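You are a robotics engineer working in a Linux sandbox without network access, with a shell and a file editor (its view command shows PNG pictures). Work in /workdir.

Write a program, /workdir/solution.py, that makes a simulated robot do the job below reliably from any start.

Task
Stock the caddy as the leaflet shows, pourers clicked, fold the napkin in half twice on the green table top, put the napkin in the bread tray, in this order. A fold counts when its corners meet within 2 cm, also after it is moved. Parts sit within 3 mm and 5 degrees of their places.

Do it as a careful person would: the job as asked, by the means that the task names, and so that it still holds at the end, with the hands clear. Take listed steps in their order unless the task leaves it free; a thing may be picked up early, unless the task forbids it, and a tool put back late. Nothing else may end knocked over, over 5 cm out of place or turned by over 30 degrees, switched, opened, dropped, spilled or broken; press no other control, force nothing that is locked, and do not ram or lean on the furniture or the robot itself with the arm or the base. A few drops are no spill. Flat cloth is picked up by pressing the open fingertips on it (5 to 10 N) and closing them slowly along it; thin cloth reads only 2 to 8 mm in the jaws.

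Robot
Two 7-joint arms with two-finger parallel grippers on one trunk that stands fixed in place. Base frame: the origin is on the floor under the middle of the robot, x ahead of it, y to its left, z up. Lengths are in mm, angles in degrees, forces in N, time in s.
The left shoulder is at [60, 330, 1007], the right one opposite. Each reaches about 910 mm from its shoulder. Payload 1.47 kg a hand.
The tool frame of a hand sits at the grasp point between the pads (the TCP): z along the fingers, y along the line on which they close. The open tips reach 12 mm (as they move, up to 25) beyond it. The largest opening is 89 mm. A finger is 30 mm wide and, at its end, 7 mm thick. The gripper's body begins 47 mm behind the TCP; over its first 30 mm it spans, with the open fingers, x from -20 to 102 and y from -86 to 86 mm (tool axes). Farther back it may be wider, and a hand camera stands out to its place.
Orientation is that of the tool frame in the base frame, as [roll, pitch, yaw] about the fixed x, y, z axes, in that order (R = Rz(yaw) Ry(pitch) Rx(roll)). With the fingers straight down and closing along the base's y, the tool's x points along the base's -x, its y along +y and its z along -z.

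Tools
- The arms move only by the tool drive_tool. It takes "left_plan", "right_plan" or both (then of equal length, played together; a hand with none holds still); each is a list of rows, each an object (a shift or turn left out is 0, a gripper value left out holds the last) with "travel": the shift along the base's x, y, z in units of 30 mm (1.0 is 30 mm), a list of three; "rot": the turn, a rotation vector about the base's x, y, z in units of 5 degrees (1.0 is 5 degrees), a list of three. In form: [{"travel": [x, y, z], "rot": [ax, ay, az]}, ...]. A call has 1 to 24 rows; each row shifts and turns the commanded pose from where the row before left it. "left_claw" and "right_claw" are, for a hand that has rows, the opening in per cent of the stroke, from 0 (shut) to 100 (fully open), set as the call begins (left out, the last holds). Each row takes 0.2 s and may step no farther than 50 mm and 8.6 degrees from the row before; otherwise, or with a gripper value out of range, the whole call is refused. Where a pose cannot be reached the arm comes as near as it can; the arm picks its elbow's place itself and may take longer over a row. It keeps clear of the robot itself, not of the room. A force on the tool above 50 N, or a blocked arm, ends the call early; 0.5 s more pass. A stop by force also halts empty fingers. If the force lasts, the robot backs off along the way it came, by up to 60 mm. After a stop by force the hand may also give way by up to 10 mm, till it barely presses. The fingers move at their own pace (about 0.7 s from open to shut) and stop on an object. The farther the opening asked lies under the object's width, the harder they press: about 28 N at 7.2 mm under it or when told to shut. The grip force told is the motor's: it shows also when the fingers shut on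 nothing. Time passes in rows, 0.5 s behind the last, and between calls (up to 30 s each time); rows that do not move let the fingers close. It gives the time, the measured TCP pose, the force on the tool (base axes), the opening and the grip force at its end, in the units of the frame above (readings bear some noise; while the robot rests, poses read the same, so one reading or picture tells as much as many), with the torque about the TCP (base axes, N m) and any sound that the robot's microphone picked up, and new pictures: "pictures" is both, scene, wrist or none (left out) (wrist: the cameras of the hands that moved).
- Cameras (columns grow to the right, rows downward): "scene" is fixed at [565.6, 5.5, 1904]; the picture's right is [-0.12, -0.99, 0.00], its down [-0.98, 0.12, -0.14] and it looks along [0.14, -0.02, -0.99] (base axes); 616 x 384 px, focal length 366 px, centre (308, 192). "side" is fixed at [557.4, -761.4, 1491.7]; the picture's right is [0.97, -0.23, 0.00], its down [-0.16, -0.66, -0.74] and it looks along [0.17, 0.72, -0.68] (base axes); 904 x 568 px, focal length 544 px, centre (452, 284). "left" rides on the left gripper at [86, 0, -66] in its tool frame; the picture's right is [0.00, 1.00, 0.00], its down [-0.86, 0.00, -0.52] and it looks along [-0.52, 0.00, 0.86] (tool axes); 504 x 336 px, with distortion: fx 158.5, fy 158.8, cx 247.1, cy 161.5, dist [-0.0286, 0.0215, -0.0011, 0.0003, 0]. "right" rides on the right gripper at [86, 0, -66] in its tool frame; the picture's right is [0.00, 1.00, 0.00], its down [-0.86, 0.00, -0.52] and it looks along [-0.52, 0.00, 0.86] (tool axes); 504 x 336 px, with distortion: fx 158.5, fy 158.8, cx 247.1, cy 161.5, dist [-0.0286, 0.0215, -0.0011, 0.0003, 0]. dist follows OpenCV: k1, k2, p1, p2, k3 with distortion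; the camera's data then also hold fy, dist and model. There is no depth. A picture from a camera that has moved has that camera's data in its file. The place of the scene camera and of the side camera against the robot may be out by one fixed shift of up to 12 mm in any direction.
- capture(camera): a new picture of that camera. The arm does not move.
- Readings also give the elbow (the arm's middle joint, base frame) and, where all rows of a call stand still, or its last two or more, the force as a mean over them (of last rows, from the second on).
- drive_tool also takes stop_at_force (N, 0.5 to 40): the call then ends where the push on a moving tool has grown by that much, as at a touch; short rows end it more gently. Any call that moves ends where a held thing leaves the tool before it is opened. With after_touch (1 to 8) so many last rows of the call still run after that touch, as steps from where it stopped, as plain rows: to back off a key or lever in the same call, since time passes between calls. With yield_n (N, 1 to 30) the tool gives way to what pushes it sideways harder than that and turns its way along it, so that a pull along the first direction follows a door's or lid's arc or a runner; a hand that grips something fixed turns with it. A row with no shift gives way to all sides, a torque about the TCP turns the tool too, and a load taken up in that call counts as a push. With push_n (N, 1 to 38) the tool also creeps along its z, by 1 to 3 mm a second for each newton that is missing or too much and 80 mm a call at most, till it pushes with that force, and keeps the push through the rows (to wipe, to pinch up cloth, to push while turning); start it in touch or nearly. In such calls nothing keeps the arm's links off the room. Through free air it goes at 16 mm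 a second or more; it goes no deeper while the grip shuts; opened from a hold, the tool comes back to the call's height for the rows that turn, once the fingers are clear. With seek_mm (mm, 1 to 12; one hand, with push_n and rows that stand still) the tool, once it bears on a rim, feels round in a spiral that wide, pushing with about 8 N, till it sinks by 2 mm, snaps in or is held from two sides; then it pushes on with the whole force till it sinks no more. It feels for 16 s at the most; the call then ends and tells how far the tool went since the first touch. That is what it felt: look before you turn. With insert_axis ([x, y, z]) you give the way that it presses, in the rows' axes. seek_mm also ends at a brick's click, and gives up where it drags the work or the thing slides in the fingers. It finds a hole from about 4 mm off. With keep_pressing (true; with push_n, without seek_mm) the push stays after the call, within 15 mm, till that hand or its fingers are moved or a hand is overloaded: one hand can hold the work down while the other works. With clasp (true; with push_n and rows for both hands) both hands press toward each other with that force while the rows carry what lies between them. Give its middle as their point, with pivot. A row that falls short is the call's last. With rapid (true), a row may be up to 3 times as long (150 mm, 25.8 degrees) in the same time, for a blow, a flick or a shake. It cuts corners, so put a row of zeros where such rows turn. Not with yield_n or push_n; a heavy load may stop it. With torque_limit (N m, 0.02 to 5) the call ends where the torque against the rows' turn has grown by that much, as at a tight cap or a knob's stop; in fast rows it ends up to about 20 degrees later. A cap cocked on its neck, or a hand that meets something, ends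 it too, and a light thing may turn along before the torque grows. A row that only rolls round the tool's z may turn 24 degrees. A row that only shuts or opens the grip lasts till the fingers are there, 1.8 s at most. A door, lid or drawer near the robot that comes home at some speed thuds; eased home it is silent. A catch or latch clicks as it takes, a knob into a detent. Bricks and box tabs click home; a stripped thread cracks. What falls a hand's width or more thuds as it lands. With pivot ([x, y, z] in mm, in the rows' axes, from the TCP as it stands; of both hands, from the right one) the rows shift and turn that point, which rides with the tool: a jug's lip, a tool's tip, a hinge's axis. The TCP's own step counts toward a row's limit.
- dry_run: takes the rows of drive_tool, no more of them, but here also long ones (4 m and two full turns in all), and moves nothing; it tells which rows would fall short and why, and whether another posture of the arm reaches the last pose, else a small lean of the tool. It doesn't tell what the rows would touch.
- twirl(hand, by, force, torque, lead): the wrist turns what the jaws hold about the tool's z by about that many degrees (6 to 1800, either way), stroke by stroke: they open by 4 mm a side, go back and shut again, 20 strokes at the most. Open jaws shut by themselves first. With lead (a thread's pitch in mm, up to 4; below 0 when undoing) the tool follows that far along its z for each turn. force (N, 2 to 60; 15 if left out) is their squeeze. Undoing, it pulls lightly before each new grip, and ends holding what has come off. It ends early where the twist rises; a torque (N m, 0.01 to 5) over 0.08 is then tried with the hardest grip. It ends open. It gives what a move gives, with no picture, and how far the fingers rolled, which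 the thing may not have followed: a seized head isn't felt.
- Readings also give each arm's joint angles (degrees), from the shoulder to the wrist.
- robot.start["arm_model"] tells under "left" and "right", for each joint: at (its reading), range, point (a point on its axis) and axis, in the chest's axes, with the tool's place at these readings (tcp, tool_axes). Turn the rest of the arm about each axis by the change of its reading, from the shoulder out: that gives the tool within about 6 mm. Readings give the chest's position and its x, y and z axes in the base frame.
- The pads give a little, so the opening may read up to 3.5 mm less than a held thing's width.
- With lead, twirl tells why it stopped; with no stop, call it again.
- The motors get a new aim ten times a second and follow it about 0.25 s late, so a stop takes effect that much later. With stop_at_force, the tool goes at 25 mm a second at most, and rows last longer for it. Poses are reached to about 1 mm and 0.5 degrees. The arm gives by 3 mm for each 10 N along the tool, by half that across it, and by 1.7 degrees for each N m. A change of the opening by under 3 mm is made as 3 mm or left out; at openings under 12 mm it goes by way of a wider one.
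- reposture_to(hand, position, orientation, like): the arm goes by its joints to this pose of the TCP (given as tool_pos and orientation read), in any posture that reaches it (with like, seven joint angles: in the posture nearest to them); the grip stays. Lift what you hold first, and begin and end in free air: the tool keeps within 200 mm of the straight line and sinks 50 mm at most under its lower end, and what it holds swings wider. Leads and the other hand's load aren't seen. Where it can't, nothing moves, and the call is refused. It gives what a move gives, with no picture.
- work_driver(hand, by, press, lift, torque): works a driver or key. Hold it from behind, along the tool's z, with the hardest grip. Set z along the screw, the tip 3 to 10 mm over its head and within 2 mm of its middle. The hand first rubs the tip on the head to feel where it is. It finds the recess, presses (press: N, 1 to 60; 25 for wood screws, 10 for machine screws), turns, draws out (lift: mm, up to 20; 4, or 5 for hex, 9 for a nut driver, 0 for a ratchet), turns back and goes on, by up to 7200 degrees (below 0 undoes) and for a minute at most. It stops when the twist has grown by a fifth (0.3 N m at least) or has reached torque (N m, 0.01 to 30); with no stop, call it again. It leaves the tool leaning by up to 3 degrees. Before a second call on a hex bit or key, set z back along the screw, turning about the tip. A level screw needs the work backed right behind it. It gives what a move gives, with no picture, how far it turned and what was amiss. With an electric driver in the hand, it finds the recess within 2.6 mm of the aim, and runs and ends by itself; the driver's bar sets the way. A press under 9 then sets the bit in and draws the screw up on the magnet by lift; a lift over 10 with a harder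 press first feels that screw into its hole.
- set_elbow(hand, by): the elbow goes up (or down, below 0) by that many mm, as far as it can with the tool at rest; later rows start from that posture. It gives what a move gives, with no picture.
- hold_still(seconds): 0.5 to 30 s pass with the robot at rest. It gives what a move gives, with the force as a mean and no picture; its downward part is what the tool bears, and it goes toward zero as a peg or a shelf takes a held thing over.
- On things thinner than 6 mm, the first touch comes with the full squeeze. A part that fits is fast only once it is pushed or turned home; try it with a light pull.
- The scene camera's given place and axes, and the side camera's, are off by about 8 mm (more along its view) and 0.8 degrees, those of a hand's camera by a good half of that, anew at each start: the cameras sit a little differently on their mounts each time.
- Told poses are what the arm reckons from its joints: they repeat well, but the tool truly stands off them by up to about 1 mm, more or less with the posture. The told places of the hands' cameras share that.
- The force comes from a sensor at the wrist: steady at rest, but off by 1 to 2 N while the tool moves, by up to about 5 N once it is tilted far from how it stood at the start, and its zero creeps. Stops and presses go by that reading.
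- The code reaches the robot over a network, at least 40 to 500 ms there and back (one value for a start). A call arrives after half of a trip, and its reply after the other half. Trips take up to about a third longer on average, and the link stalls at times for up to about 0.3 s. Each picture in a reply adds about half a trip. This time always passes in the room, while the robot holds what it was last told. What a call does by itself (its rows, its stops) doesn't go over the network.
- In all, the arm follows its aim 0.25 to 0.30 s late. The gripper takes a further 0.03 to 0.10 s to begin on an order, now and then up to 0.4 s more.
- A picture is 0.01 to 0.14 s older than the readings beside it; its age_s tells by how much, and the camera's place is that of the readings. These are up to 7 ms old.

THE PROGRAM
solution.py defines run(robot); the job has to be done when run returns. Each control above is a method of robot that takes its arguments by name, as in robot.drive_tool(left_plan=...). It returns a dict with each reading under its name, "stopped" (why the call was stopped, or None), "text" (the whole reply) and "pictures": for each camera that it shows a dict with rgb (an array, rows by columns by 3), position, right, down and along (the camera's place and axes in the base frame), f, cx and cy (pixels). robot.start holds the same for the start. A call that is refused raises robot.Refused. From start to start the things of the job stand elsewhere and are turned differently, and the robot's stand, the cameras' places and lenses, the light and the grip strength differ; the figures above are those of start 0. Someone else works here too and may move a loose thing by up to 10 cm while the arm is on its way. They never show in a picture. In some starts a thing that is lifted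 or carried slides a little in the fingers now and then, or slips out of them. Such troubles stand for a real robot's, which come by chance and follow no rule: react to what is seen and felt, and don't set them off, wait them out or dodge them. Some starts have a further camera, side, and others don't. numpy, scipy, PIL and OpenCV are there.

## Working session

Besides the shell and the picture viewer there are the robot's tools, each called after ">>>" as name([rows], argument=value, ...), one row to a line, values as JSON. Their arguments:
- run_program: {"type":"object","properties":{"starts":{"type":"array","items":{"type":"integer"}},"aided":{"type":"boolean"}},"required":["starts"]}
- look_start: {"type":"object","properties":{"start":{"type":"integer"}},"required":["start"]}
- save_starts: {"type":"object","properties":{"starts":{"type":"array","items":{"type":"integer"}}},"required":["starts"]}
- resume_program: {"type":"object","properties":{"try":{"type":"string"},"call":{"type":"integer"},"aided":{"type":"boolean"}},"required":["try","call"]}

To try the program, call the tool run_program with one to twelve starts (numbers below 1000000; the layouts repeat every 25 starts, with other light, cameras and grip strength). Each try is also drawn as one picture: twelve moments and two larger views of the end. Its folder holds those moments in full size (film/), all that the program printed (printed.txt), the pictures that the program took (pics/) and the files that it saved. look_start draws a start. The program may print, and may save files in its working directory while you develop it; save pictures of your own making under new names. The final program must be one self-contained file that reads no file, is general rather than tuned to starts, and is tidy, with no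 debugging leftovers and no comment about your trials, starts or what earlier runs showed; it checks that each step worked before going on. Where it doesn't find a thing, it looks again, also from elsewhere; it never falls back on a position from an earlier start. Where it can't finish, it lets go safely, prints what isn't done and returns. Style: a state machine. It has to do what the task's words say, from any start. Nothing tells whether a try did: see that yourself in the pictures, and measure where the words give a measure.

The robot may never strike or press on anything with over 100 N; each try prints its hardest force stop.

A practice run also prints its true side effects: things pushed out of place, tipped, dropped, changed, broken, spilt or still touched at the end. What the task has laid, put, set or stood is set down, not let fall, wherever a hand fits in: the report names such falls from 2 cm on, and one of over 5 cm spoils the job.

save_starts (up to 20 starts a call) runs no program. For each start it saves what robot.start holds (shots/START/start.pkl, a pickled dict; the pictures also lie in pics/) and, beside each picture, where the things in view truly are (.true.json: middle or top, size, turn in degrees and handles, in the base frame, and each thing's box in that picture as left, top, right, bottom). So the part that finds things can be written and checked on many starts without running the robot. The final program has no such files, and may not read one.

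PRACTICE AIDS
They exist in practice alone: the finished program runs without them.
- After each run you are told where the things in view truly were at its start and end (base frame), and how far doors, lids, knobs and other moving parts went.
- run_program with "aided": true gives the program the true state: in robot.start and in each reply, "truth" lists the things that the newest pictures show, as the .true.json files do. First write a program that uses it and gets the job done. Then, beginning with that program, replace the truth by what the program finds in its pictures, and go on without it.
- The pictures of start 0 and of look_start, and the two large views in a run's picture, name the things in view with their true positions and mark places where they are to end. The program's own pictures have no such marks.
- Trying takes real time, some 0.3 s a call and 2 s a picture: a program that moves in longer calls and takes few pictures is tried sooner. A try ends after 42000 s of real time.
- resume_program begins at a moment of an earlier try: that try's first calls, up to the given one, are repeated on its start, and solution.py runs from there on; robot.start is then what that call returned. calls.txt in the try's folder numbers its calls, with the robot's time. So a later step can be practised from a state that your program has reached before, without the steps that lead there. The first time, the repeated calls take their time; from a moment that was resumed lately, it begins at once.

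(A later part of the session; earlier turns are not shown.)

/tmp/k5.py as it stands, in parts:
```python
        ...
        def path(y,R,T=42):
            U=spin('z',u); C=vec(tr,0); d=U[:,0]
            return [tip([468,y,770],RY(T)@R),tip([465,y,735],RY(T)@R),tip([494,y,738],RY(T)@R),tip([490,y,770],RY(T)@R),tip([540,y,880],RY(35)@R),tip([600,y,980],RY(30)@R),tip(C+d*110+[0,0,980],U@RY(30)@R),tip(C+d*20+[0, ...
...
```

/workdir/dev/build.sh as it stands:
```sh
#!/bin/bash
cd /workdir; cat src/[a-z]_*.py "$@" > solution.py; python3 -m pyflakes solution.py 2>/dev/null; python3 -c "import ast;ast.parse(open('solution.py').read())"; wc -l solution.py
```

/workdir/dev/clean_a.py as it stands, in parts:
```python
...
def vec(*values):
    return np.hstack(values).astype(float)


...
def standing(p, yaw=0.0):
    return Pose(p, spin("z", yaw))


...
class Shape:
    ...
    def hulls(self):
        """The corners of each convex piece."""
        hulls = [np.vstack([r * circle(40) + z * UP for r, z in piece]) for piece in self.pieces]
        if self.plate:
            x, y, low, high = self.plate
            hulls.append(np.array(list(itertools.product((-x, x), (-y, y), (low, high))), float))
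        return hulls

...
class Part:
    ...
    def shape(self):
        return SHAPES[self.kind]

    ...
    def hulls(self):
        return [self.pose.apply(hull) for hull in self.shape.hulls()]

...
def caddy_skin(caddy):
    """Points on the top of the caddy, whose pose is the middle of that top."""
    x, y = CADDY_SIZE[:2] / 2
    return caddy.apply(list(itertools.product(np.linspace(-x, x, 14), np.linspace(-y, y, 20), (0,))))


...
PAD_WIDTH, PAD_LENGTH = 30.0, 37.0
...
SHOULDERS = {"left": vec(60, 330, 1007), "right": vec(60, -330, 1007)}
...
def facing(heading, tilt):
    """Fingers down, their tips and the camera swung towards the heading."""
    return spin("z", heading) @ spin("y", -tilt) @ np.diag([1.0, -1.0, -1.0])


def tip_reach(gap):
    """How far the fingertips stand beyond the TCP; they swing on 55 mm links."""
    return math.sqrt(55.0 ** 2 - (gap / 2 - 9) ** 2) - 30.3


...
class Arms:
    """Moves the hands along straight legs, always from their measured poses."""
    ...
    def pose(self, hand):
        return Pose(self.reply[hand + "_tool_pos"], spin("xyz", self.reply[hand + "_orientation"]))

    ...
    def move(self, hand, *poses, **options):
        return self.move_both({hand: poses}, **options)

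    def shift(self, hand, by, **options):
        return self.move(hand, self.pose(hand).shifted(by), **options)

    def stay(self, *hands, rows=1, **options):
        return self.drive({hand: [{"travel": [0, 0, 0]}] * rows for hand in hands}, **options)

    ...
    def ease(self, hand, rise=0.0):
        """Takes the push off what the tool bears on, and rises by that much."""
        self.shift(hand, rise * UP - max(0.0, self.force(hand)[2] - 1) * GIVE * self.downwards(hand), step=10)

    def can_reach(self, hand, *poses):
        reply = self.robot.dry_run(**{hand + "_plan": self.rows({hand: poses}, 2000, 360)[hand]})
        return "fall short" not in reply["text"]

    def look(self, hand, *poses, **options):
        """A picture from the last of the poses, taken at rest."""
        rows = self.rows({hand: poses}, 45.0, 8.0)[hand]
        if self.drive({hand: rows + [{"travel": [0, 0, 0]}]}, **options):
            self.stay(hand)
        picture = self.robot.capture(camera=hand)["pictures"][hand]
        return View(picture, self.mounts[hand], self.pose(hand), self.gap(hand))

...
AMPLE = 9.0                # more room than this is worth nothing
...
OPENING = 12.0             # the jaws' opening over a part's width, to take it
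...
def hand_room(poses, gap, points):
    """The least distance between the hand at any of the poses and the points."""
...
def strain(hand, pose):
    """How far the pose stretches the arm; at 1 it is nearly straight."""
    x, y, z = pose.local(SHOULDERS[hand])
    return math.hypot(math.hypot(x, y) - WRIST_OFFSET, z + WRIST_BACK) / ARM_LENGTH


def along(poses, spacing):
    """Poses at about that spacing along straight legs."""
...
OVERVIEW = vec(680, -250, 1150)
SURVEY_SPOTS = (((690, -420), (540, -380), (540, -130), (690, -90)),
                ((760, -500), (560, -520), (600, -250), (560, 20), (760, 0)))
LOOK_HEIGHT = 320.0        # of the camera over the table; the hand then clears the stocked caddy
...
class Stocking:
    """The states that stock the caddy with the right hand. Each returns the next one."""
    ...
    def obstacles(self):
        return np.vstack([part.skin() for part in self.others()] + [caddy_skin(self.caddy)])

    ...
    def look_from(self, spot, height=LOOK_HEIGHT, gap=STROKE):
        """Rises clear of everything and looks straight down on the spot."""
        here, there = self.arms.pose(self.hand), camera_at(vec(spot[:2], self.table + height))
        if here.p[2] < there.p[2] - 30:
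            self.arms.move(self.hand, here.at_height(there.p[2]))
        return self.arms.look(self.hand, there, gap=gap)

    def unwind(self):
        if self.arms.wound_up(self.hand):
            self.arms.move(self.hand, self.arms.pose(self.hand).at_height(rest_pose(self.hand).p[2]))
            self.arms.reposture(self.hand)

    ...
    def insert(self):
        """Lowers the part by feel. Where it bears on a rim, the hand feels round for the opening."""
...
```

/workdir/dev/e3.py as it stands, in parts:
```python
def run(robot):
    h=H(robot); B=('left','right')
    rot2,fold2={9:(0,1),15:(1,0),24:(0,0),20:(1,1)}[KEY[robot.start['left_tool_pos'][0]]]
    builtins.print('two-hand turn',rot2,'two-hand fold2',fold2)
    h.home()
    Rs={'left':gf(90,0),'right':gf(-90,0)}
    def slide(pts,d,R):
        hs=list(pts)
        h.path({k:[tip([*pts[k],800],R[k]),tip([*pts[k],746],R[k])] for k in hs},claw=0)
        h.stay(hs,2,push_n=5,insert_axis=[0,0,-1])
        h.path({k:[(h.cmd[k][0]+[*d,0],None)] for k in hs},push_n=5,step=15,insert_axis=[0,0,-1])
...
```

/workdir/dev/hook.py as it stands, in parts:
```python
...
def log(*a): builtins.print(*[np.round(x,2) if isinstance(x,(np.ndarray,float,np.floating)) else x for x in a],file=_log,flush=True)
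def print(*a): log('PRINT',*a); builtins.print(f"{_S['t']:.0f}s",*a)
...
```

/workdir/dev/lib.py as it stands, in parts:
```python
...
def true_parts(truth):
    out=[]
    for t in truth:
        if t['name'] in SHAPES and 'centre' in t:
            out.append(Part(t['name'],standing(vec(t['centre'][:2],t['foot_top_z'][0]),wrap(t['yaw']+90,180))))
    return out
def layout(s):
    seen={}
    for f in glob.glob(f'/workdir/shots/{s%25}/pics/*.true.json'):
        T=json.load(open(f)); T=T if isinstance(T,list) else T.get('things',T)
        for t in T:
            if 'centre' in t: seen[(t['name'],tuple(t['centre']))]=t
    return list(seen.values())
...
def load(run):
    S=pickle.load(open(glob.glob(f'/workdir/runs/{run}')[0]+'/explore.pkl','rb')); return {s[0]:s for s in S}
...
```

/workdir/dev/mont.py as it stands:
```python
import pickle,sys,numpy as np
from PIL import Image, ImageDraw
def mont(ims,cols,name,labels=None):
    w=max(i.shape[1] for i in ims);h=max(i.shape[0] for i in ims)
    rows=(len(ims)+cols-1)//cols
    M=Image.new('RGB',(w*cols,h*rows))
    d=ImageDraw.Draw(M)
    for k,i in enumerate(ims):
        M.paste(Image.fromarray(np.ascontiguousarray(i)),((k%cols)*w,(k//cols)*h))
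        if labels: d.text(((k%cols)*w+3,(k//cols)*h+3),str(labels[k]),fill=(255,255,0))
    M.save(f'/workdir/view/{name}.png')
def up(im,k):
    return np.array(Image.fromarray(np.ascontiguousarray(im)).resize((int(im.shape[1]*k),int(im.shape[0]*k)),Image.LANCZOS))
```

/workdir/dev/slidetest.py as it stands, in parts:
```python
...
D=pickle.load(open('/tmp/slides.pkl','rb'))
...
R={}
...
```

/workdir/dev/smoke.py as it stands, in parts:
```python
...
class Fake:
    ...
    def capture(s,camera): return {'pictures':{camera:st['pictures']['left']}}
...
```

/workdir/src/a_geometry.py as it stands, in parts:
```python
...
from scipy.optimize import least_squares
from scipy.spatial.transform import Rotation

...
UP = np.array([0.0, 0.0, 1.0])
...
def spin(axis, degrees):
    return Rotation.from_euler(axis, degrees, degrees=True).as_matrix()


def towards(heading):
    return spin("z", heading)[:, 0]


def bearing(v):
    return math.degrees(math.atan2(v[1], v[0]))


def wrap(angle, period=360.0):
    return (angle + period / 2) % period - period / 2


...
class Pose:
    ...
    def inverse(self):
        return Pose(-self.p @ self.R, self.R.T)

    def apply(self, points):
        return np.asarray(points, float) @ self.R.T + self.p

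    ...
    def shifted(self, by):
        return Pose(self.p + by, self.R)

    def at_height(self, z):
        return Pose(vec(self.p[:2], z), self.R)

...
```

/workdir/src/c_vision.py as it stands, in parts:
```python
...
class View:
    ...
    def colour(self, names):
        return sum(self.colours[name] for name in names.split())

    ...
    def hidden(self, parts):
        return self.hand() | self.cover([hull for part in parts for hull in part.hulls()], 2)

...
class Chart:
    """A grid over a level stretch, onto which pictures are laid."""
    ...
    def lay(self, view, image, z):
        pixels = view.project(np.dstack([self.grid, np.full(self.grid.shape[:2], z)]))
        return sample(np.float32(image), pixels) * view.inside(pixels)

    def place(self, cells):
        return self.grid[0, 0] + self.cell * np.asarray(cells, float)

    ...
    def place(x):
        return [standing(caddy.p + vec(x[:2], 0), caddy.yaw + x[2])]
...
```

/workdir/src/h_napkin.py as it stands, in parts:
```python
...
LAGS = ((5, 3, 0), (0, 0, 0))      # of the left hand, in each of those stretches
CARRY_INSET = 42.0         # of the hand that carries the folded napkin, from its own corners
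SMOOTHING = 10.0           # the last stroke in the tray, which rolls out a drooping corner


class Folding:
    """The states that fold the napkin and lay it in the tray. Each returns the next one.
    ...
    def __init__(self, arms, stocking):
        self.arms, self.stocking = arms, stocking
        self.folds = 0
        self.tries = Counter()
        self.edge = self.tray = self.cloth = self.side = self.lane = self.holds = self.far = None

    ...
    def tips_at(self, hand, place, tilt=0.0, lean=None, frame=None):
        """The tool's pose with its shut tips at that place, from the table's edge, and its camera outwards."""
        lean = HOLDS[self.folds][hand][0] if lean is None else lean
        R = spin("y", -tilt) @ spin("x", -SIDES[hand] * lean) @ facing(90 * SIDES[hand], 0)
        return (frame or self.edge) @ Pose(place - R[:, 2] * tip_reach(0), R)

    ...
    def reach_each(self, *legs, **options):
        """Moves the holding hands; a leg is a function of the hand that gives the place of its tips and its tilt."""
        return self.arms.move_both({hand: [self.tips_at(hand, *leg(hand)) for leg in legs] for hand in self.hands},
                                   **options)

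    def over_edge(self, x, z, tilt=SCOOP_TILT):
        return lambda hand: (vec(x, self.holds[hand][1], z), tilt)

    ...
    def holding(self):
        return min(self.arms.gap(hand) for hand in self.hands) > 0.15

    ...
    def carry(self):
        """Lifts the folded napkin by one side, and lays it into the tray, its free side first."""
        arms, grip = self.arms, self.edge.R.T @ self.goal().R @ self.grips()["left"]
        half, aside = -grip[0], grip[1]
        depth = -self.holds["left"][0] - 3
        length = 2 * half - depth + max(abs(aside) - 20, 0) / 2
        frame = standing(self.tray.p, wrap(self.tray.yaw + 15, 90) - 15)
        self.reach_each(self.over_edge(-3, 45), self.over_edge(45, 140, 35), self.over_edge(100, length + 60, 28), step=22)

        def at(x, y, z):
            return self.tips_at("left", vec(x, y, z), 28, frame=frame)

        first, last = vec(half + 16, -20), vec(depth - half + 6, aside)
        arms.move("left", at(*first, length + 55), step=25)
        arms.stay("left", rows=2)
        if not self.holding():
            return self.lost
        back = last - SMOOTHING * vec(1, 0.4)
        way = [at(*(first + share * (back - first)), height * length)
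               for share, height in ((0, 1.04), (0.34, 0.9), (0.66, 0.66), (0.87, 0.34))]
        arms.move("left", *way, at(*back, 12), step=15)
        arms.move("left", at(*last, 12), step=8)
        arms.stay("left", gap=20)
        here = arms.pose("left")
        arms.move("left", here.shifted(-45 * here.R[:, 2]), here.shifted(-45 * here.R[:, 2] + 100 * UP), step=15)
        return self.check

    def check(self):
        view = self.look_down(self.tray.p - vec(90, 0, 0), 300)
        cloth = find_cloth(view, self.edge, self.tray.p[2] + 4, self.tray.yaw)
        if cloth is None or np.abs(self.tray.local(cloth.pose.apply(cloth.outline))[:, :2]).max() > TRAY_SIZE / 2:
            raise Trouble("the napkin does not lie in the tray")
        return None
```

View /workdir/view/a.png

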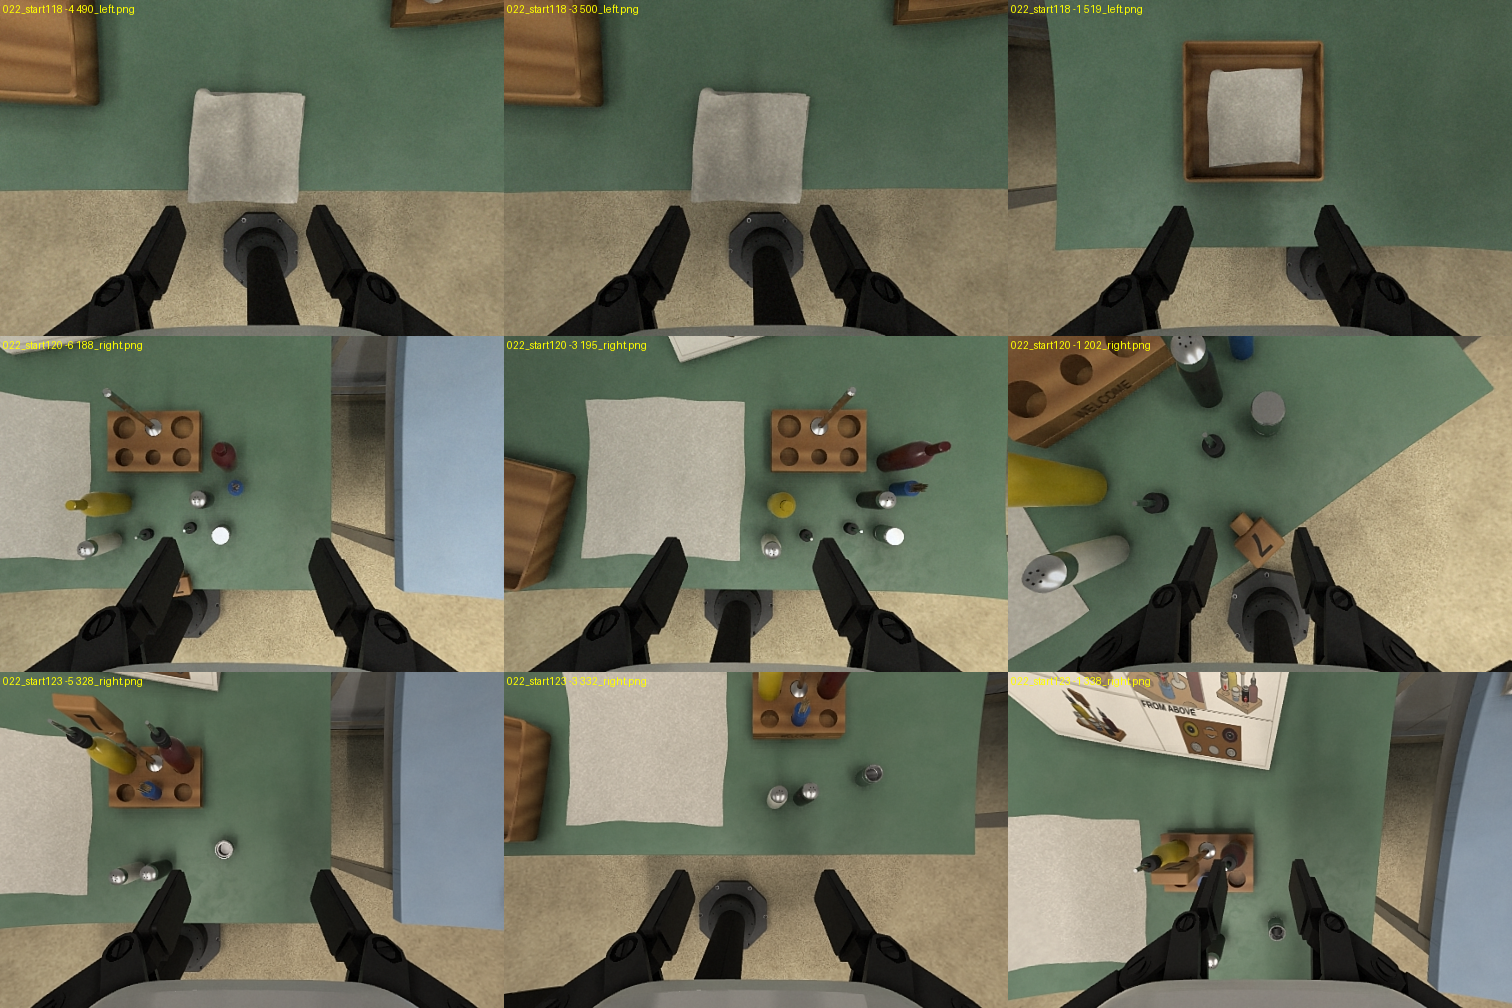

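```bash
cd /workdir; python3 - <<'E'
p='src/h_napkin.py'; s=open(p).read()
s=s.replace("SMOOTHING = 10.0           # the last stroke in the tray, which rolls out a drooping corner\n","")
old=s[s.index("        back = last - SMOOTHING"):s.index("    def check(self):")]
new='''        way = [at(*(first + share * (last - first)), height * length)
               for share, height in ((0, 1.04), (0.36, 0.9), (0.7, 0.66), (0.92, 0.34))]
        arms.move("left", *way, at(*last, 12), step=15)
        arms.stay("left", gap=20)
        arms.shift("left", -45 * arms.pose("left").R[:, 2], step=15)
        self.stroke = [at(x - half, aside - CARRY_INSET + 16, z) for x, z in ((50, 60), (50, 12), (3, 12), (3, 150))]
        return self.smooth

    def smooth(self):
        """Strokes over the corners with the shut fingertips, as they may have stayed standing up."""
        self.arms.move("left", *self.stroke, step=15, gap=0)
        return self.check

'''
s=s.replace(old,new)
s=s.replace("self.holds = self.far = None","self.holds = self.far = self.stroke = None")
open(p,'w').write(s)
E
cat > dev/_t.py <<'E'
def run(robot):
    arms = Arms(robot); f = Folding(arms, Stocking(arms)); f.folds=2; f.edge=standing((495,0,739))
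    frame=standing((742,435,744.5),0)
    def nap(): print([t['own_corners'] for t in robot.capture(camera='scene')['truth'] if t['name']=='napkin'])
    nap()
    f.stroke=[f.tips_at("left", vec(x-87,-85+16,z), 28, frame=frame) for x, z in ((50, 60), (50, 12), (3, 12), (3, 150))]
    f.smooth(); print(arms.reply['stopped']); nap()
E
dev/build.sh dev/_t.py
```

```text
1697 solution.py
```

>>> resume_program(try="022_start118", call=466, aided=true)

```text
start 118: the program ran to its end; ended at 653 s after 4 calls; force stops 0; side effects: none; picture: runs/023_start118/film.png
truly, at the start (base frame, mm): oil bottle middle [679.0, -146.0, 790.0], turned -103.0 degrees; number stand middle [694.0, -293.0, 800.0], turned -74.0 degrees; vinegar bottle middle [738.0, -375.0, 790.0], turned -56.0 degrees; salt shaker middle [608.0, -149.0, 772.0], turned -88.0 degrees; toothpick pot middle [602.0, -289.0, 767.0], turned -90.0 degrees; pepper shaker middle [691.0, -212.0, 772.0], turned -112.0 degrees; toothpick cover middle [669.0, -375.0, 756.0], turned -104.0 degrees; table number middle [675.0, -444.0, 769.0], turned -87.0 degrees; pourer middle [533.0, -68.0, 760.0], turned -66.0 degrees; pourer middle [539.0, -129.0, 760.0], turned -91.0 degrees; napkin middle [735.0, 99.0, 740.0], its own corners [[561.0, 279.0, 741.0], [559.0, -65.0, 741.0], [900.0, -73.0, 741.0], [903.0, 270.0, 741.0]], 100% lying open; green table top top [925.0, 100.0, 740.0], turned -90.0 degrees; bread tray top [742.0, 435.0, 746.0], turned -90.0 degrees
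truly, at the end (base frame, mm): oil bottle middle [839.0, -166.0, 798.0], turned -127.0 degrees; number stand middle [838.0, -226.0, 808.0], turned -78.0 degrees; vinegar bottle middle [838.0, -286.0, 798.0], turned -33.0 degrees; salt shaker middle [776.0, -166.0, 780.0], turned -114.0 degrees; toothpick pot middle [776.0, -226.0, 775.0], turned -102.0 degrees; pepper shaker middle [777.0, -286.0, 780.0], turned -109.0 degrees; toothpick cover middle [776.0, -226.0, 792.0], turned -100.0 degrees; table number middle [838.0, -227.0, 879.0], turned -89.0 degrees; pourer middle [838.0, -286.0, 858.0], turned -81.0 degrees; pourer middle [839.0, -166.0, 858.0], turned -139.0 degrees; napkin middle [732.0, 429.0, 750.0], its own corners [[645.0, 355.0, 747.0], [648.0, 356.0, 753.0], [645.0, 361.0, 755.0], [661.0, 370.0, 747.0]], 26% lying open; green table top top [925.0, 100.0, 740.0], turned -90.0 degrees; bread tray top [742.0, 435.0, 746.0], turned -90.0 degrees; bread tray middle [742.0, 435.0, 757.0], turned -90.0 degrees
[[[652.0, 356.0, 760.0], [657.0, 356.0, 763.0], [659.0, 362.0, 771.0], [661.0, 369.0, 747.0]]]
None
[[[645.0, 355.0, 747.0], [648.0, 356.0, 753.0], [645.0, 361.0, 755.0], [661.0, 370.0, 747.0]]]
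```

```bash
cd /workdir; cat > dev/_t.py <<'E'
def run(robot):
    arms = Arms(robot); f = Folding(arms, Stocking(arms)); f.folds=2; f.edge=standing((495,0,739))
    frame=standing((742,435,745),0)
    def nap(s): print(s,np.array([t['own_corners'] for t in robot.capture(camera='scene')['truth'] if t['name']=='napkin'],int).tolist())
    nap(arms.pose('left').p.round())
    f.holds={'left':vec(-20,arms.pose('left').p[1],5)}
    half,aside,depth=86,-44,17
    length = 2 * half - depth + max(abs(aside) - 20, 0) / 2
    f.reach_each(f.over_edge(-3, 45), f.over_edge(45, 140, 35), f.over_edge(100, length + 60, 28), step=22)
    def at(x, y, z): return f.tips_at("left", vec(x, y, z), 28, frame=frame)
    first, last = vec(half + 16, -20), vec(depth - half + 6, aside)
    arms.move("left", at(*first, length + 55), step=25); arms.stay('left',rows=2); nap('top')
    back = last - 10 * vec(1, 0.4)
    way = [at(*(first + share * (back - first)), height * length) for share, height in ((0, 1.04), (0.34, 0.9), (0.66, 0.66), (0.87, 0.34))]
    arms.move("left", *way, step=15); nap('55')
    arms.move("left", at(*back,12), step=15); nap('back')
    arms.move("left", at(*last, 12), step=8); nap('last')
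    arms.move("left", at(*(last+(10,6)), 12), step=8); nap('further')
    arms.stay("left", gap=20)
    arms.shift("left", -45 * arms.pose("left").R[:, 2], step=15); nap('off')
E
dev/build.sh dev/_t.py
```

```text
1710 solution.py
```

>>> resume_program(try="022_start118", call=459, aided=true)

```text
start 118: the program ran to its end; ended at 648 s after 16 calls; force stops 0; side effects: none; picture: runs/024_start118/film.png
truly, at the start (base frame, mm): oil bottle middle [679.0, -146.0, 790.0], turned -103.0 degrees; number stand middle [694.0, -293.0, 800.0], turned -74.0 degrees; vinegar bottle middle [738.0, -375.0, 790.0], turned -56.0 degrees; salt shaker middle [608.0, -149.0, 772.0], turned -88.0 degrees; toothpick pot middle [602.0, -289.0, 767.0], turned -90.0 degrees; pepper shaker middle [691.0, -212.0, 772.0], turned -112.0 degrees; toothpick cover middle [669.0, -375.0, 756.0], turned -104.0 degrees; table number middle [675.0, -444.0, 769.0], turned -87.0 degrees; pourer middle [533.0, -68.0, 760.0], turned -66.0 degrees; pourer middle [539.0, -129.0, 760.0], turned -91.0 degrees; napkin middle [735.0, 99.0, 740.0], its own corners [[561.0, 279.0, 741.0], [559.0, -65.0, 741.0], [900.0, -73.0, 741.0], [903.0, 270.0, 741.0]], 100% lying open; green table top top [925.0, 100.0, 740.0], turned -90.0 degrees; bread tray top [742.0, 435.0, 746.0], turned -90.0 degrees
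truly, at the end (base frame, mm): oil bottle middle [839.0, -166.0, 798.0], turned -127.0 degrees; number stand middle [838.0, -226.0, 808.0], turned -78.0 degrees; vinegar bottle middle [838.0, -286.0, 798.0], turned -33.0 degrees; salt shaker middle [776.0, -166.0, 780.0], turned -114.0 degrees; toothpick pot middle [776.0, -226.0, 775.0], turned -102.0 degrees; pepper shaker middle [777.0, -286.0, 780.0], turned -109.0 degrees; toothpick cover middle [776.0, -226.0, 792.0], turned -100.0 degrees; table number middle [838.0, -227.0, 879.0], turned -89.0 degrees; pourer middle [838.0, -286.0, 858.0], turned -81.0 degrees; pourer middle [839.0, -166.0, 858.0], turned -139.0 degrees; napkin middle [743.0, 428.0, 750.0], its own corners [[663.0, 348.0, 748.0], [670.0, 348.0, 750.0], [669.0, 352.0, 758.0], [670.0, 350.0, 747.0]], 26% lying open; green table top top [925.0, 100.0, 740.0], turned -90.0 degrees; bread tray top [742.0, 435.0, 746.0], turned -90.0 degrees; bread tray middle [742.0, 435.0, 757.0], turned -90.0 degrees
[469.  57. 776.] [[[467, 15, 767], [472, 18, 773], [473, 21, 776], [480, 34, 744]]]
top [[[828, 373, 980], [834, 376, 984], [836, 379, 987], [833, 393, 955]]]
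55 [[[677, 347, 817], [683, 351, 820], [684, 354, 823], [682, 368, 791]]]
back [[[652, 346, 770], [658, 349, 775], [662, 353, 778], [662, 364, 747]]]
last [[[659, 351, 768], [668, 351, 775], [680, 358, 780], [671, 366, 747]]]
further [[[668, 360, 767], [679, 358, 774], [693, 367, 781], [680, 373, 747]]]
off [[[663, 348, 748], [670, 348, 750], [669, 352, 758], [670, 350, 747]]]
```

```bash
cd /workdir; python3 - <<'E'
p='src/h_napkin.py'; s=open(p).read()
s=s.replace('''from its own corners
''','''from its own corners
ROLL_OUT = vec(21, 11)     # the hand's last move on the tray's floor, which rolls out a drooping corner
''',1)
old=s[s.index("        first, last = vec(half + 16, -20)"):s.index("        return self.smooth")]
new='''        first, last = vec(half + 16, -20), vec(depth - half + 13, aside + 5)
        arms.move("left", at(*first, length + 55), step=25)
        arms.stay("left", rows=2)
        if not self.holding():
            return self.lost
        way = [at(*(first + share * (last - ROLL_OUT - first)), height * length)
               for share, height in ((0, 1.04), (0.34, 0.9), (0.66, 0.66), (0.87, 0.34))]
        arms.move("left", *way, at(*(last - ROLL_OUT), 12), step=15)
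        arms.move("left", at(*last, 12), step=8)
        arms.stay("left", gap=20)
        arms.shift("left", -45 * arms.pose("left").R[:, 2], step=15)
        self.stroke = [at(*(last + (x, 16 - CARRY_INSET)), z) for x, z in ((30, 60), (30, 12), (-22, 12), (-22, 150))]
'''
s=s.replace(old,new)
open(p,'w').write(s)
E
cat dev/lib.py | head -30; python3 - <<'E'
import json,glob
f=sorted(glob.glob('/workdir/shots/0/pics/*scene.true.json'))[0]
d=json.load(open(f)); d=d if isinstance(d,list) else d.get('things',d)
for t in d[:3]: print(t)
print([t for t in d if 'table top' in t['name']])
import pickle
s=pickle.load(open('/workdir/shots/0/start.pkl','rb')); print(s['arm_model']['right']['range'])
E
```

```text
import glob,pickle,json,sys,time
src=''.join(open(f).read() for f in sorted(glob.glob('/workdir/src/[a-z]_*.py')))
exec(compile(src,'src','exec'))
np.set_printoptions(precision=2,suppress=True,linewidth=160)
def true_parts(truth):
    out=[]
    for t in truth:
        if t['name'] in SHAPES and 'centre' in t:
            out.append(Part(t['name'],standing(vec(t['centre'][:2],t['foot_top_z'][0]),wrap(t['yaw']+90,180))))
    return out
def layout(s):
    seen={}
    for f in glob.glob(f'/workdir/shots/{s%25}/pics/*.true.json'):
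        T=json.load(open(f)); T=T if isinstance(T,list) else T.get('things',T)
        for t in T:
            if 'centre' in t: seen[(t['name'],tuple(t['centre']))]=t
    return list(seen.values())
sys.path.insert(0,'/workdir/dev')
from mont import mont,up
def load(run):
    S=pickle.load(open(glob.glob(f'/workdir/runs/{run}')[0]+'/explore.pkl','rb')); return {s[0]:s for s in S}
def view_of(s,mount=np.zeros(6)):
    tag,h,r,l=s[:4]
    return View(r['pictures'][h],mount,Pose(l[h+'_tool_pos'],spin('xyz',l[h+'_orientation'])),l[h+'_finger_gap'])
RUNS=['010_start0','010_start1','010_start2','010_start5','010_start8','010_start14','009_start9','009_start3']
def shots(run): return pickle.load(open(glob.glob(f'/workdir/runs/{run}')[0]+'/explore.pkl','rb'))
{'name': 'oil bottle', 'centre': [706.0, -123.0, 790.0], 'size': [45.0, 45.0, 100.0], 'yaw': -102.0, 'tilt': 0, 'foot_top_z': [740.0, 840.0], 'box': [332, 189, 348, 206]}
{'name': 'number stand', 'centre': [679.0, -226.0, 800.0], 'size': [34.0, 34.0, 120.0], 'yaw': -114.0, 'tilt': 0, 'foot_top_z': [740.0, 860.0], 'box': [367, 196, 382, 208]}
{'name': 'vinegar bottle', 'centre': [758.0, -397.0, 790.0], 'size': [45.0, 45.0, 100.0], 'yaw': -83.0, 'tilt': 0, 'foot_top_z': [740.0, 840.0], 'box': [414, 162, 435, 180]}
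[{'name': 'green table top', 'top': [925.0, 100.0, 740.0], 'size': [1380.0, 840.0], 'yaw': -90.0}]
[[-175.0, 175.0], [-116.0, 118.0], [-175.0, 175.0], [-3.0, 181.0], [-175.0, 175.0], [-95.0, 178.0], [-175.0, 175.0]]
```

```bash
cd /workdir; cat > src/e_right.py <<'E'
# ---------------------------------------------------------------- planning how to right a fallen part

STANDING_TILT = 62.0       # the hand's tilt as it stands a part up; flatter, its body would touch the table
TURN_LEFT = 15.0           # a part as tall as it is wide is let go with that lean, and settles by itself


def with_tips_at(place, R, gap):
    return Pose(place - R[:, 2] * tip_reach(gap), R)


def lying_grip(part, table, heading, tilt):
    """The tool's pose across a lying part, with the fingertips just off the table."""
    R, middle = facing(heading, tilt), part.pose.apply((part.shape.grip_low + PAD_WIDTH / 2) * UP)
    return with_tips_at(vec(middle[:2], table + 2 + PAD_WIDTH / 2 * abs(R[2, 0])), R, part.shape.width)


def lying_tilt(part, lean):
    """The hand's tilt on the part at that lean, with the grip in which it is stood up."""
    return STANDING_TILT - lean + TURN_LEFT * 2 * part.shape.pieces[0][0][0] / part.shape.height


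def righting_grips(part, table):
    """The grips on a fallen part, each with the tilt at which the hand sets it down again.

    What stands on its head is laid on its side. What lies is stood up, or else laid where that can be done.
    """
    if part.pose.lean > 135:
        for heading in range(-90, 91, 15):
            tips = vec(part.pose.p[:2], table + 18) + (part.shape.radius - 11) * towards(heading)
            yield with_tips_at(tips, facing(heading, STANDING_TILT), part.shape.width), lying_tilt(part, 90)
    else:
        axis = bearing(part.pose.R[:, 2])
        yield lying_grip(part, table, axis, lying_tilt(part, part.pose.lean)), STANDING_TILT
        for tilt, heading in itertools.product((0, 15, -15, 30, -30), (axis, axis + 180)):
            yield lying_grip(part, table, heading, tilt), tilt


def grip_room(hand, pose, gap, others):
    """The room for the hand on its way down to that pose; none if it is out of reach."""
    return hand_room([pose.shifted(z * UP) for z in (0, 15, 40, 80)], gap, others) * (strain(hand, pose) < 0.98)


def set_downs(hand, part, held, tilt, spots, others):
    """The tool's poses that set the part down at one of the spots, so that it can be taken again."""
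    gap = part.shape.width + OPENING
    for spot, turn in itertools.product(spots, (0, 40, -40, 80, -80, 120, -120)):
        R = facing(bearing(spot - SHOULDERS[hand]) + turn, tilt)
        corners = np.vstack(Part(part.kind, Pose(np.zeros(3), R) @ held).hulls())
        tool = Pose(spot - vec(corners[:, :2].mean(0), corners[:, 2].min()), R)
        laid = Part(part.kind, tool @ held)
        again = tool if laid.pose.lean < 45 else next(righting_grips(laid, spot[2]))[0]
        if min(grip_room(hand, pose, gap, others) for pose in (tool, again)) > AMPLE / 2:
            yield tool


def swing_height(start, end, part, held, others, table):
    """The lowest height of the TCP at which the hand can turn the part over between two poses."""
    tree, skin = cKDTree(others), held.apply(part.shape.skin())
    for z in np.arange(max(start.p[2], end.p[2]) + 15, table + 330, 15):
        poses = along([start.at_height(z), end.at_height(z)], 15)
        load = np.vstack([pose.apply(skin) for pose in poses])
        if min(hand_room(poses, part.shape.width, others), tree.query(load)[0].min(), load[:, 2].min() - table) > AMPLE:
            break
    return z


def plan_righting(hand, part, spots, others):
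    """Ways to move a fallen part on towards standing, the best first: the tool's poses from grip to release."""
    table = spots[0][2]
    for grip, tilt in righting_grips(part, table):
        if grip_room(hand, grip, part.shape.width + OPENING, others) > 1:
            held = grip.inverse() @ part.pose
            for end in itertools.islice(set_downs(hand, part, held, tilt, spots, others), 4):
                z = swing_height(grip, end, part, held, others, table)
                yield [grip, grip.at_height(z), end.at_height(z), end]


E
sed -i 's/^from scipy.spatial.transform import Rotation/from scipy.spatial import cKDTree\nfrom scipy.spatial.transform import Rotation/' src/a_geometry.py
cat >> src/c_vision.py <<'E'
def bare_spots(views, table, known, centre):
    """A few places with bare table round them, the roomiest first, at an easy distance from the centre."""
    chart = Chart((440, -660), (1000, 300), 6.0)
    clear = [~view.hidden(known) for view in views]
    green, seen = (sum(chart.lay(view, vote(view) * mask, table) for view, mask in zip(views, clear))
                   for vote in (lambda view: view.colour("green"), lambda view: 1))
    room = cv2.distanceTransform(np.uint8(green > 0.5 * seen + 0.1), cv2.DIST_L2, 5) * chart.cell
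    worth = np.minimum(room, 90) - np.maximum(np.abs(np.linalg.norm(chart.grid - centre[:2], axis=2) - 590) - 30, 0)
    spots = []
    while len(spots) < 5 and worth.max() > 35:
        spots.append(vec(chart.place(cv2.minMaxLoc(worth)[3]), table))
        worth = worth * (np.linalg.norm(chart.grid - spots[-1][:2], axis=2) > 50)
    return spots


E
tail -c 1500 src/c_vision.py | head -12 | cat -A | cut -c1-60 | tail -8
cat > dev/_t.py <<'E'
import random
def transfer(st, way, part):
    arms,h=st.arms,st.hand; w=part.shape.width
    arms.move(h, way[0].at_height(max(arms.pose(h).p[2],way[1].p[2])), way[0].shifted(60*UP), gap=w+OPENING)
    _S['state']='hover '+part.kind; arms.look(h)
    arms.move(h, way[0].shifted(6*UP), step=20)
    if arms.move(h, way[0], step=5, stop_at_force=4): arms.ease(h, rise=3)
    arms.stay(h,gap=0); log('GRIP',part.kind,arms.gap(h),arms.pose(h).p-way[0].p)
    arms.move(h, way[1], way[2], way[3].shifted(12*UP), step=20, turn=6)
    s=arms.move(h, way[3].shifted(-5*UP), step=4, stop_at_force=3); arms.ease(h)
    log('PUT',arms.gap(h),bool(s),arms.pose(h).p-way[3].p)
    arms.stay(h,gap=w+OPENING)
    arms.move(h,arms.pose(h).at_height(way[2].p[2]+60),step=20)
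def pick_way(st, ways):
    for n,way in enumerate(ways):
        if st.arms.can_reach(st.hand, way[0].at_height(st.arms.pose(st.hand).p[2]), *way): return way
        if n>12: break
def truth_of(st,part):
    T=st.arms.robot.capture(camera='right')['truth']; mid=part.pose.apply(part.shape.height/2*UP)
    c=[t for t in T if t['name']==part.kind and 'centre' in t]; _S['shots'].pop()
    return (min(c,key=lambda t:np.linalg.norm(t['centre']-mid)) if c else None), mid
def run(robot):
    arms=Arms(robot); st=Stocking(arms); state=st.begin
    while state!=st.choose and state.__name__!='choose': state=state()
    rnd=random.Random(int(robot.start['left_tool_pos'][0]*10)); D=[]
    def sv(tag):
        st.unwind(); _S['state']=tag; i=len(_S['shots'])
        return i,[st.look_from(OVERVIEW, OVERVIEW[2]-st.table)]+[st.look_from(s,LOOK_HEIGHT+25) for s in SURVEY_SPOTS[0]]
    i,views=sv('survey')
    for part in sorted(st.parts,key=lambda p:-p.pose.p[0]):
        st.part=part; spots=bare_spots(views,st.table,st.parts,SHOULDERS['right']); others=st.obstacles(); sh=part.shape
        def ways():
            for heading in (0,-30,30,-60,60):
                tips=vec(part.pose.p[:2],st.table+sh.grip_low+15)+((6 if sh.plate else sh.width/2)-11)*towards(heading)*(sh.width>20)*(not sh.plate)
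                g=with_tips_at(tips,facing(part.pose.yaw if sh.plate else heading,STANDING_TILT),sh.width)
                if grip_room('right',g,sh.width+OPENING,others)>1:
                    held=g.inverse()@part.pose
                    for k in range(6):
                        spot=rnd.choice(spots); R=facing(rnd.uniform(-170,170),-24)
                        c=np.vstack(Part(part.kind,Pose(np.zeros(3),R)@held).hulls()); e=Pose(spot-vec(c[:,:2].mean(0),c[:,2].min()),R)
                        e=e.at_height(max(e.p[2],st.table+31))
                        if grip_room('right',e,sh.width+OPENING,others)>4:
                            z=swing_height(g,e,part,held,others,st.table); yield [g,g.at_height(z),e.at_height(z),e]
        way=pick_way(st,ways()) if spots else None
        if not way: log('NOWAY tip',part.kind,len(spots)); continue
        transfer(st,way,part); part.pose=way[3]@way[0].inverse()@part.pose
        for n in range(3):
            i,views=sv('survey '+part.kind); _S['state']='close '+part.kind
            st.look_from(part.pose.apply(sh.height/2*UP),LOOK_HEIGHT-40)
            t,mid=truth_of(st,part); log('TRUE',part.kind,t and (t['centre'],t['tilt'],t['yaw'],t['foot_top_z']),'belief',mid,bearing(part.pose.R[:,2]),part.pose.lean)
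            if not t: break
            lean=t['tilt'] if t['tilt']<45 else max(t['tilt'],180-t['tilt'])
            R=spin('z',bearing(part.pose.R[:,2]))@spin('y',lean) if lean>45 else spin('z',wrap(t['yaw']+90,180))
            part.pose=Pose(vec(t['centre'])-R[:,2]*sh.height/2+(st.table-740)*UP,R)
            D.append((i,part.kind,[(p.kind,p.pose.p,p.pose.R) for p in st.parts],st.parts.index(part),arms.mounts['right'],st.caddy.p,st.caddy.yaw))
            if lean<45: break
            spots=bare_spots(views,st.table,st.parts,SHOULDERS['right'])
            way=pick_way(st,plan_righting('right',part,spots,others)) if spots else None
            if not way: log('NOWAY up',part.kind); break
            transfer(st,way,part); part.pose=way[3]@way[0].inverse()@part.pose
        pickle.dump(D,open('set.pkl','wb'))
E
dev/build.sh dev/_t.py dev/hook.py; ls src; python3 - <<'E'
import sys; sys.path.insert(0,'/workdir/dev')
from lib import *
parts=true_parts(layout(3)); caddy=standing((810,-225,762))
for k,h in (('oil bottle',10),('pourer',170),('table number',-100),('toothpick cover',None)):
    p=[q for q in parts if q.kind==k][0]; others=np.vstack([q.skin() for q in parts if q is not p]+[caddy_skin(caddy)])
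    P=Pose(vec(600,-490,740+(p.shape.radius if not p.shape.plate else 10)),spin('z',h)@spin('y',90)) if h else Pose(vec(600,-490,773),spin('y',180))
    t=time.time(); w=next(plan_righting('right',Part(k,P),[vec(640,-500,740),vec(580,-520,740)],others),None)
    print(k,round(time.time()-t,1),w and [(x.p.round().tolist(),round(x.yaw),round(180-x.lean)) for x in w], w and (w[3]@w[0].inverse()@P).lean)
E
```

```text
$
$
def find_on_caddy(views, caddy, kind, known):$
    """The part of that kind that stands on the caddy's top 
    chart = Chart(caddy.p[:2] - CADDY_SIZE[:2] / 2 - 15, cad
    part = find_upright(views, [~view.hidden(known) for view
                        [caddy.p[2], caddy.p[2] - WELL_DEPTH
    return part if part and over_caddy(caddy, part) else Non
1927 solution.py
a_geometry.py
b_things.py
c_vision.py
d_arms.py
e_plan.py
e_right.py
f_caddy.py
g_cloth.py
h_napkin.py
i_run.py
oil bottle 0.0 [([636.0, -484.0, 765.0], 10, 0), ([636.0, -484.0, 780.0], 10, 0), ([610.0, -513.0, 780.0], 24, 0), ([610.0, -513.0, 765.0], 24, 0)] 89.99999999999999
pourer 0.0 [([575.0, -486.0, 770.0], 170, 19), ([575.0, -486.0, 785.0], 170, 19), ([625.0, -507.0, 785.0], 24, 62), ([625.0, -507.0, 769.0], 24, 62)] 8.999999999999984
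table number 0.0 [([592.0, -533.0, 769.0], -100, 23), ([592.0, -533.0, 801.0], -100, 23), ([625.0, -496.0, 801.0], -16, 62), ([625.0, -496.0, 786.0], -16, 62)] 5.431034482758559
toothpick cover 0.0 [([586.0, -486.0, 769.0], -15, 62), ([586.0, -486.0, 794.0], -15, 62), ([648.0, -502.0, 794.0], -16, 12), ([648.0, -502.0, 779.0], -16, 12)] 106.36363636363637
```

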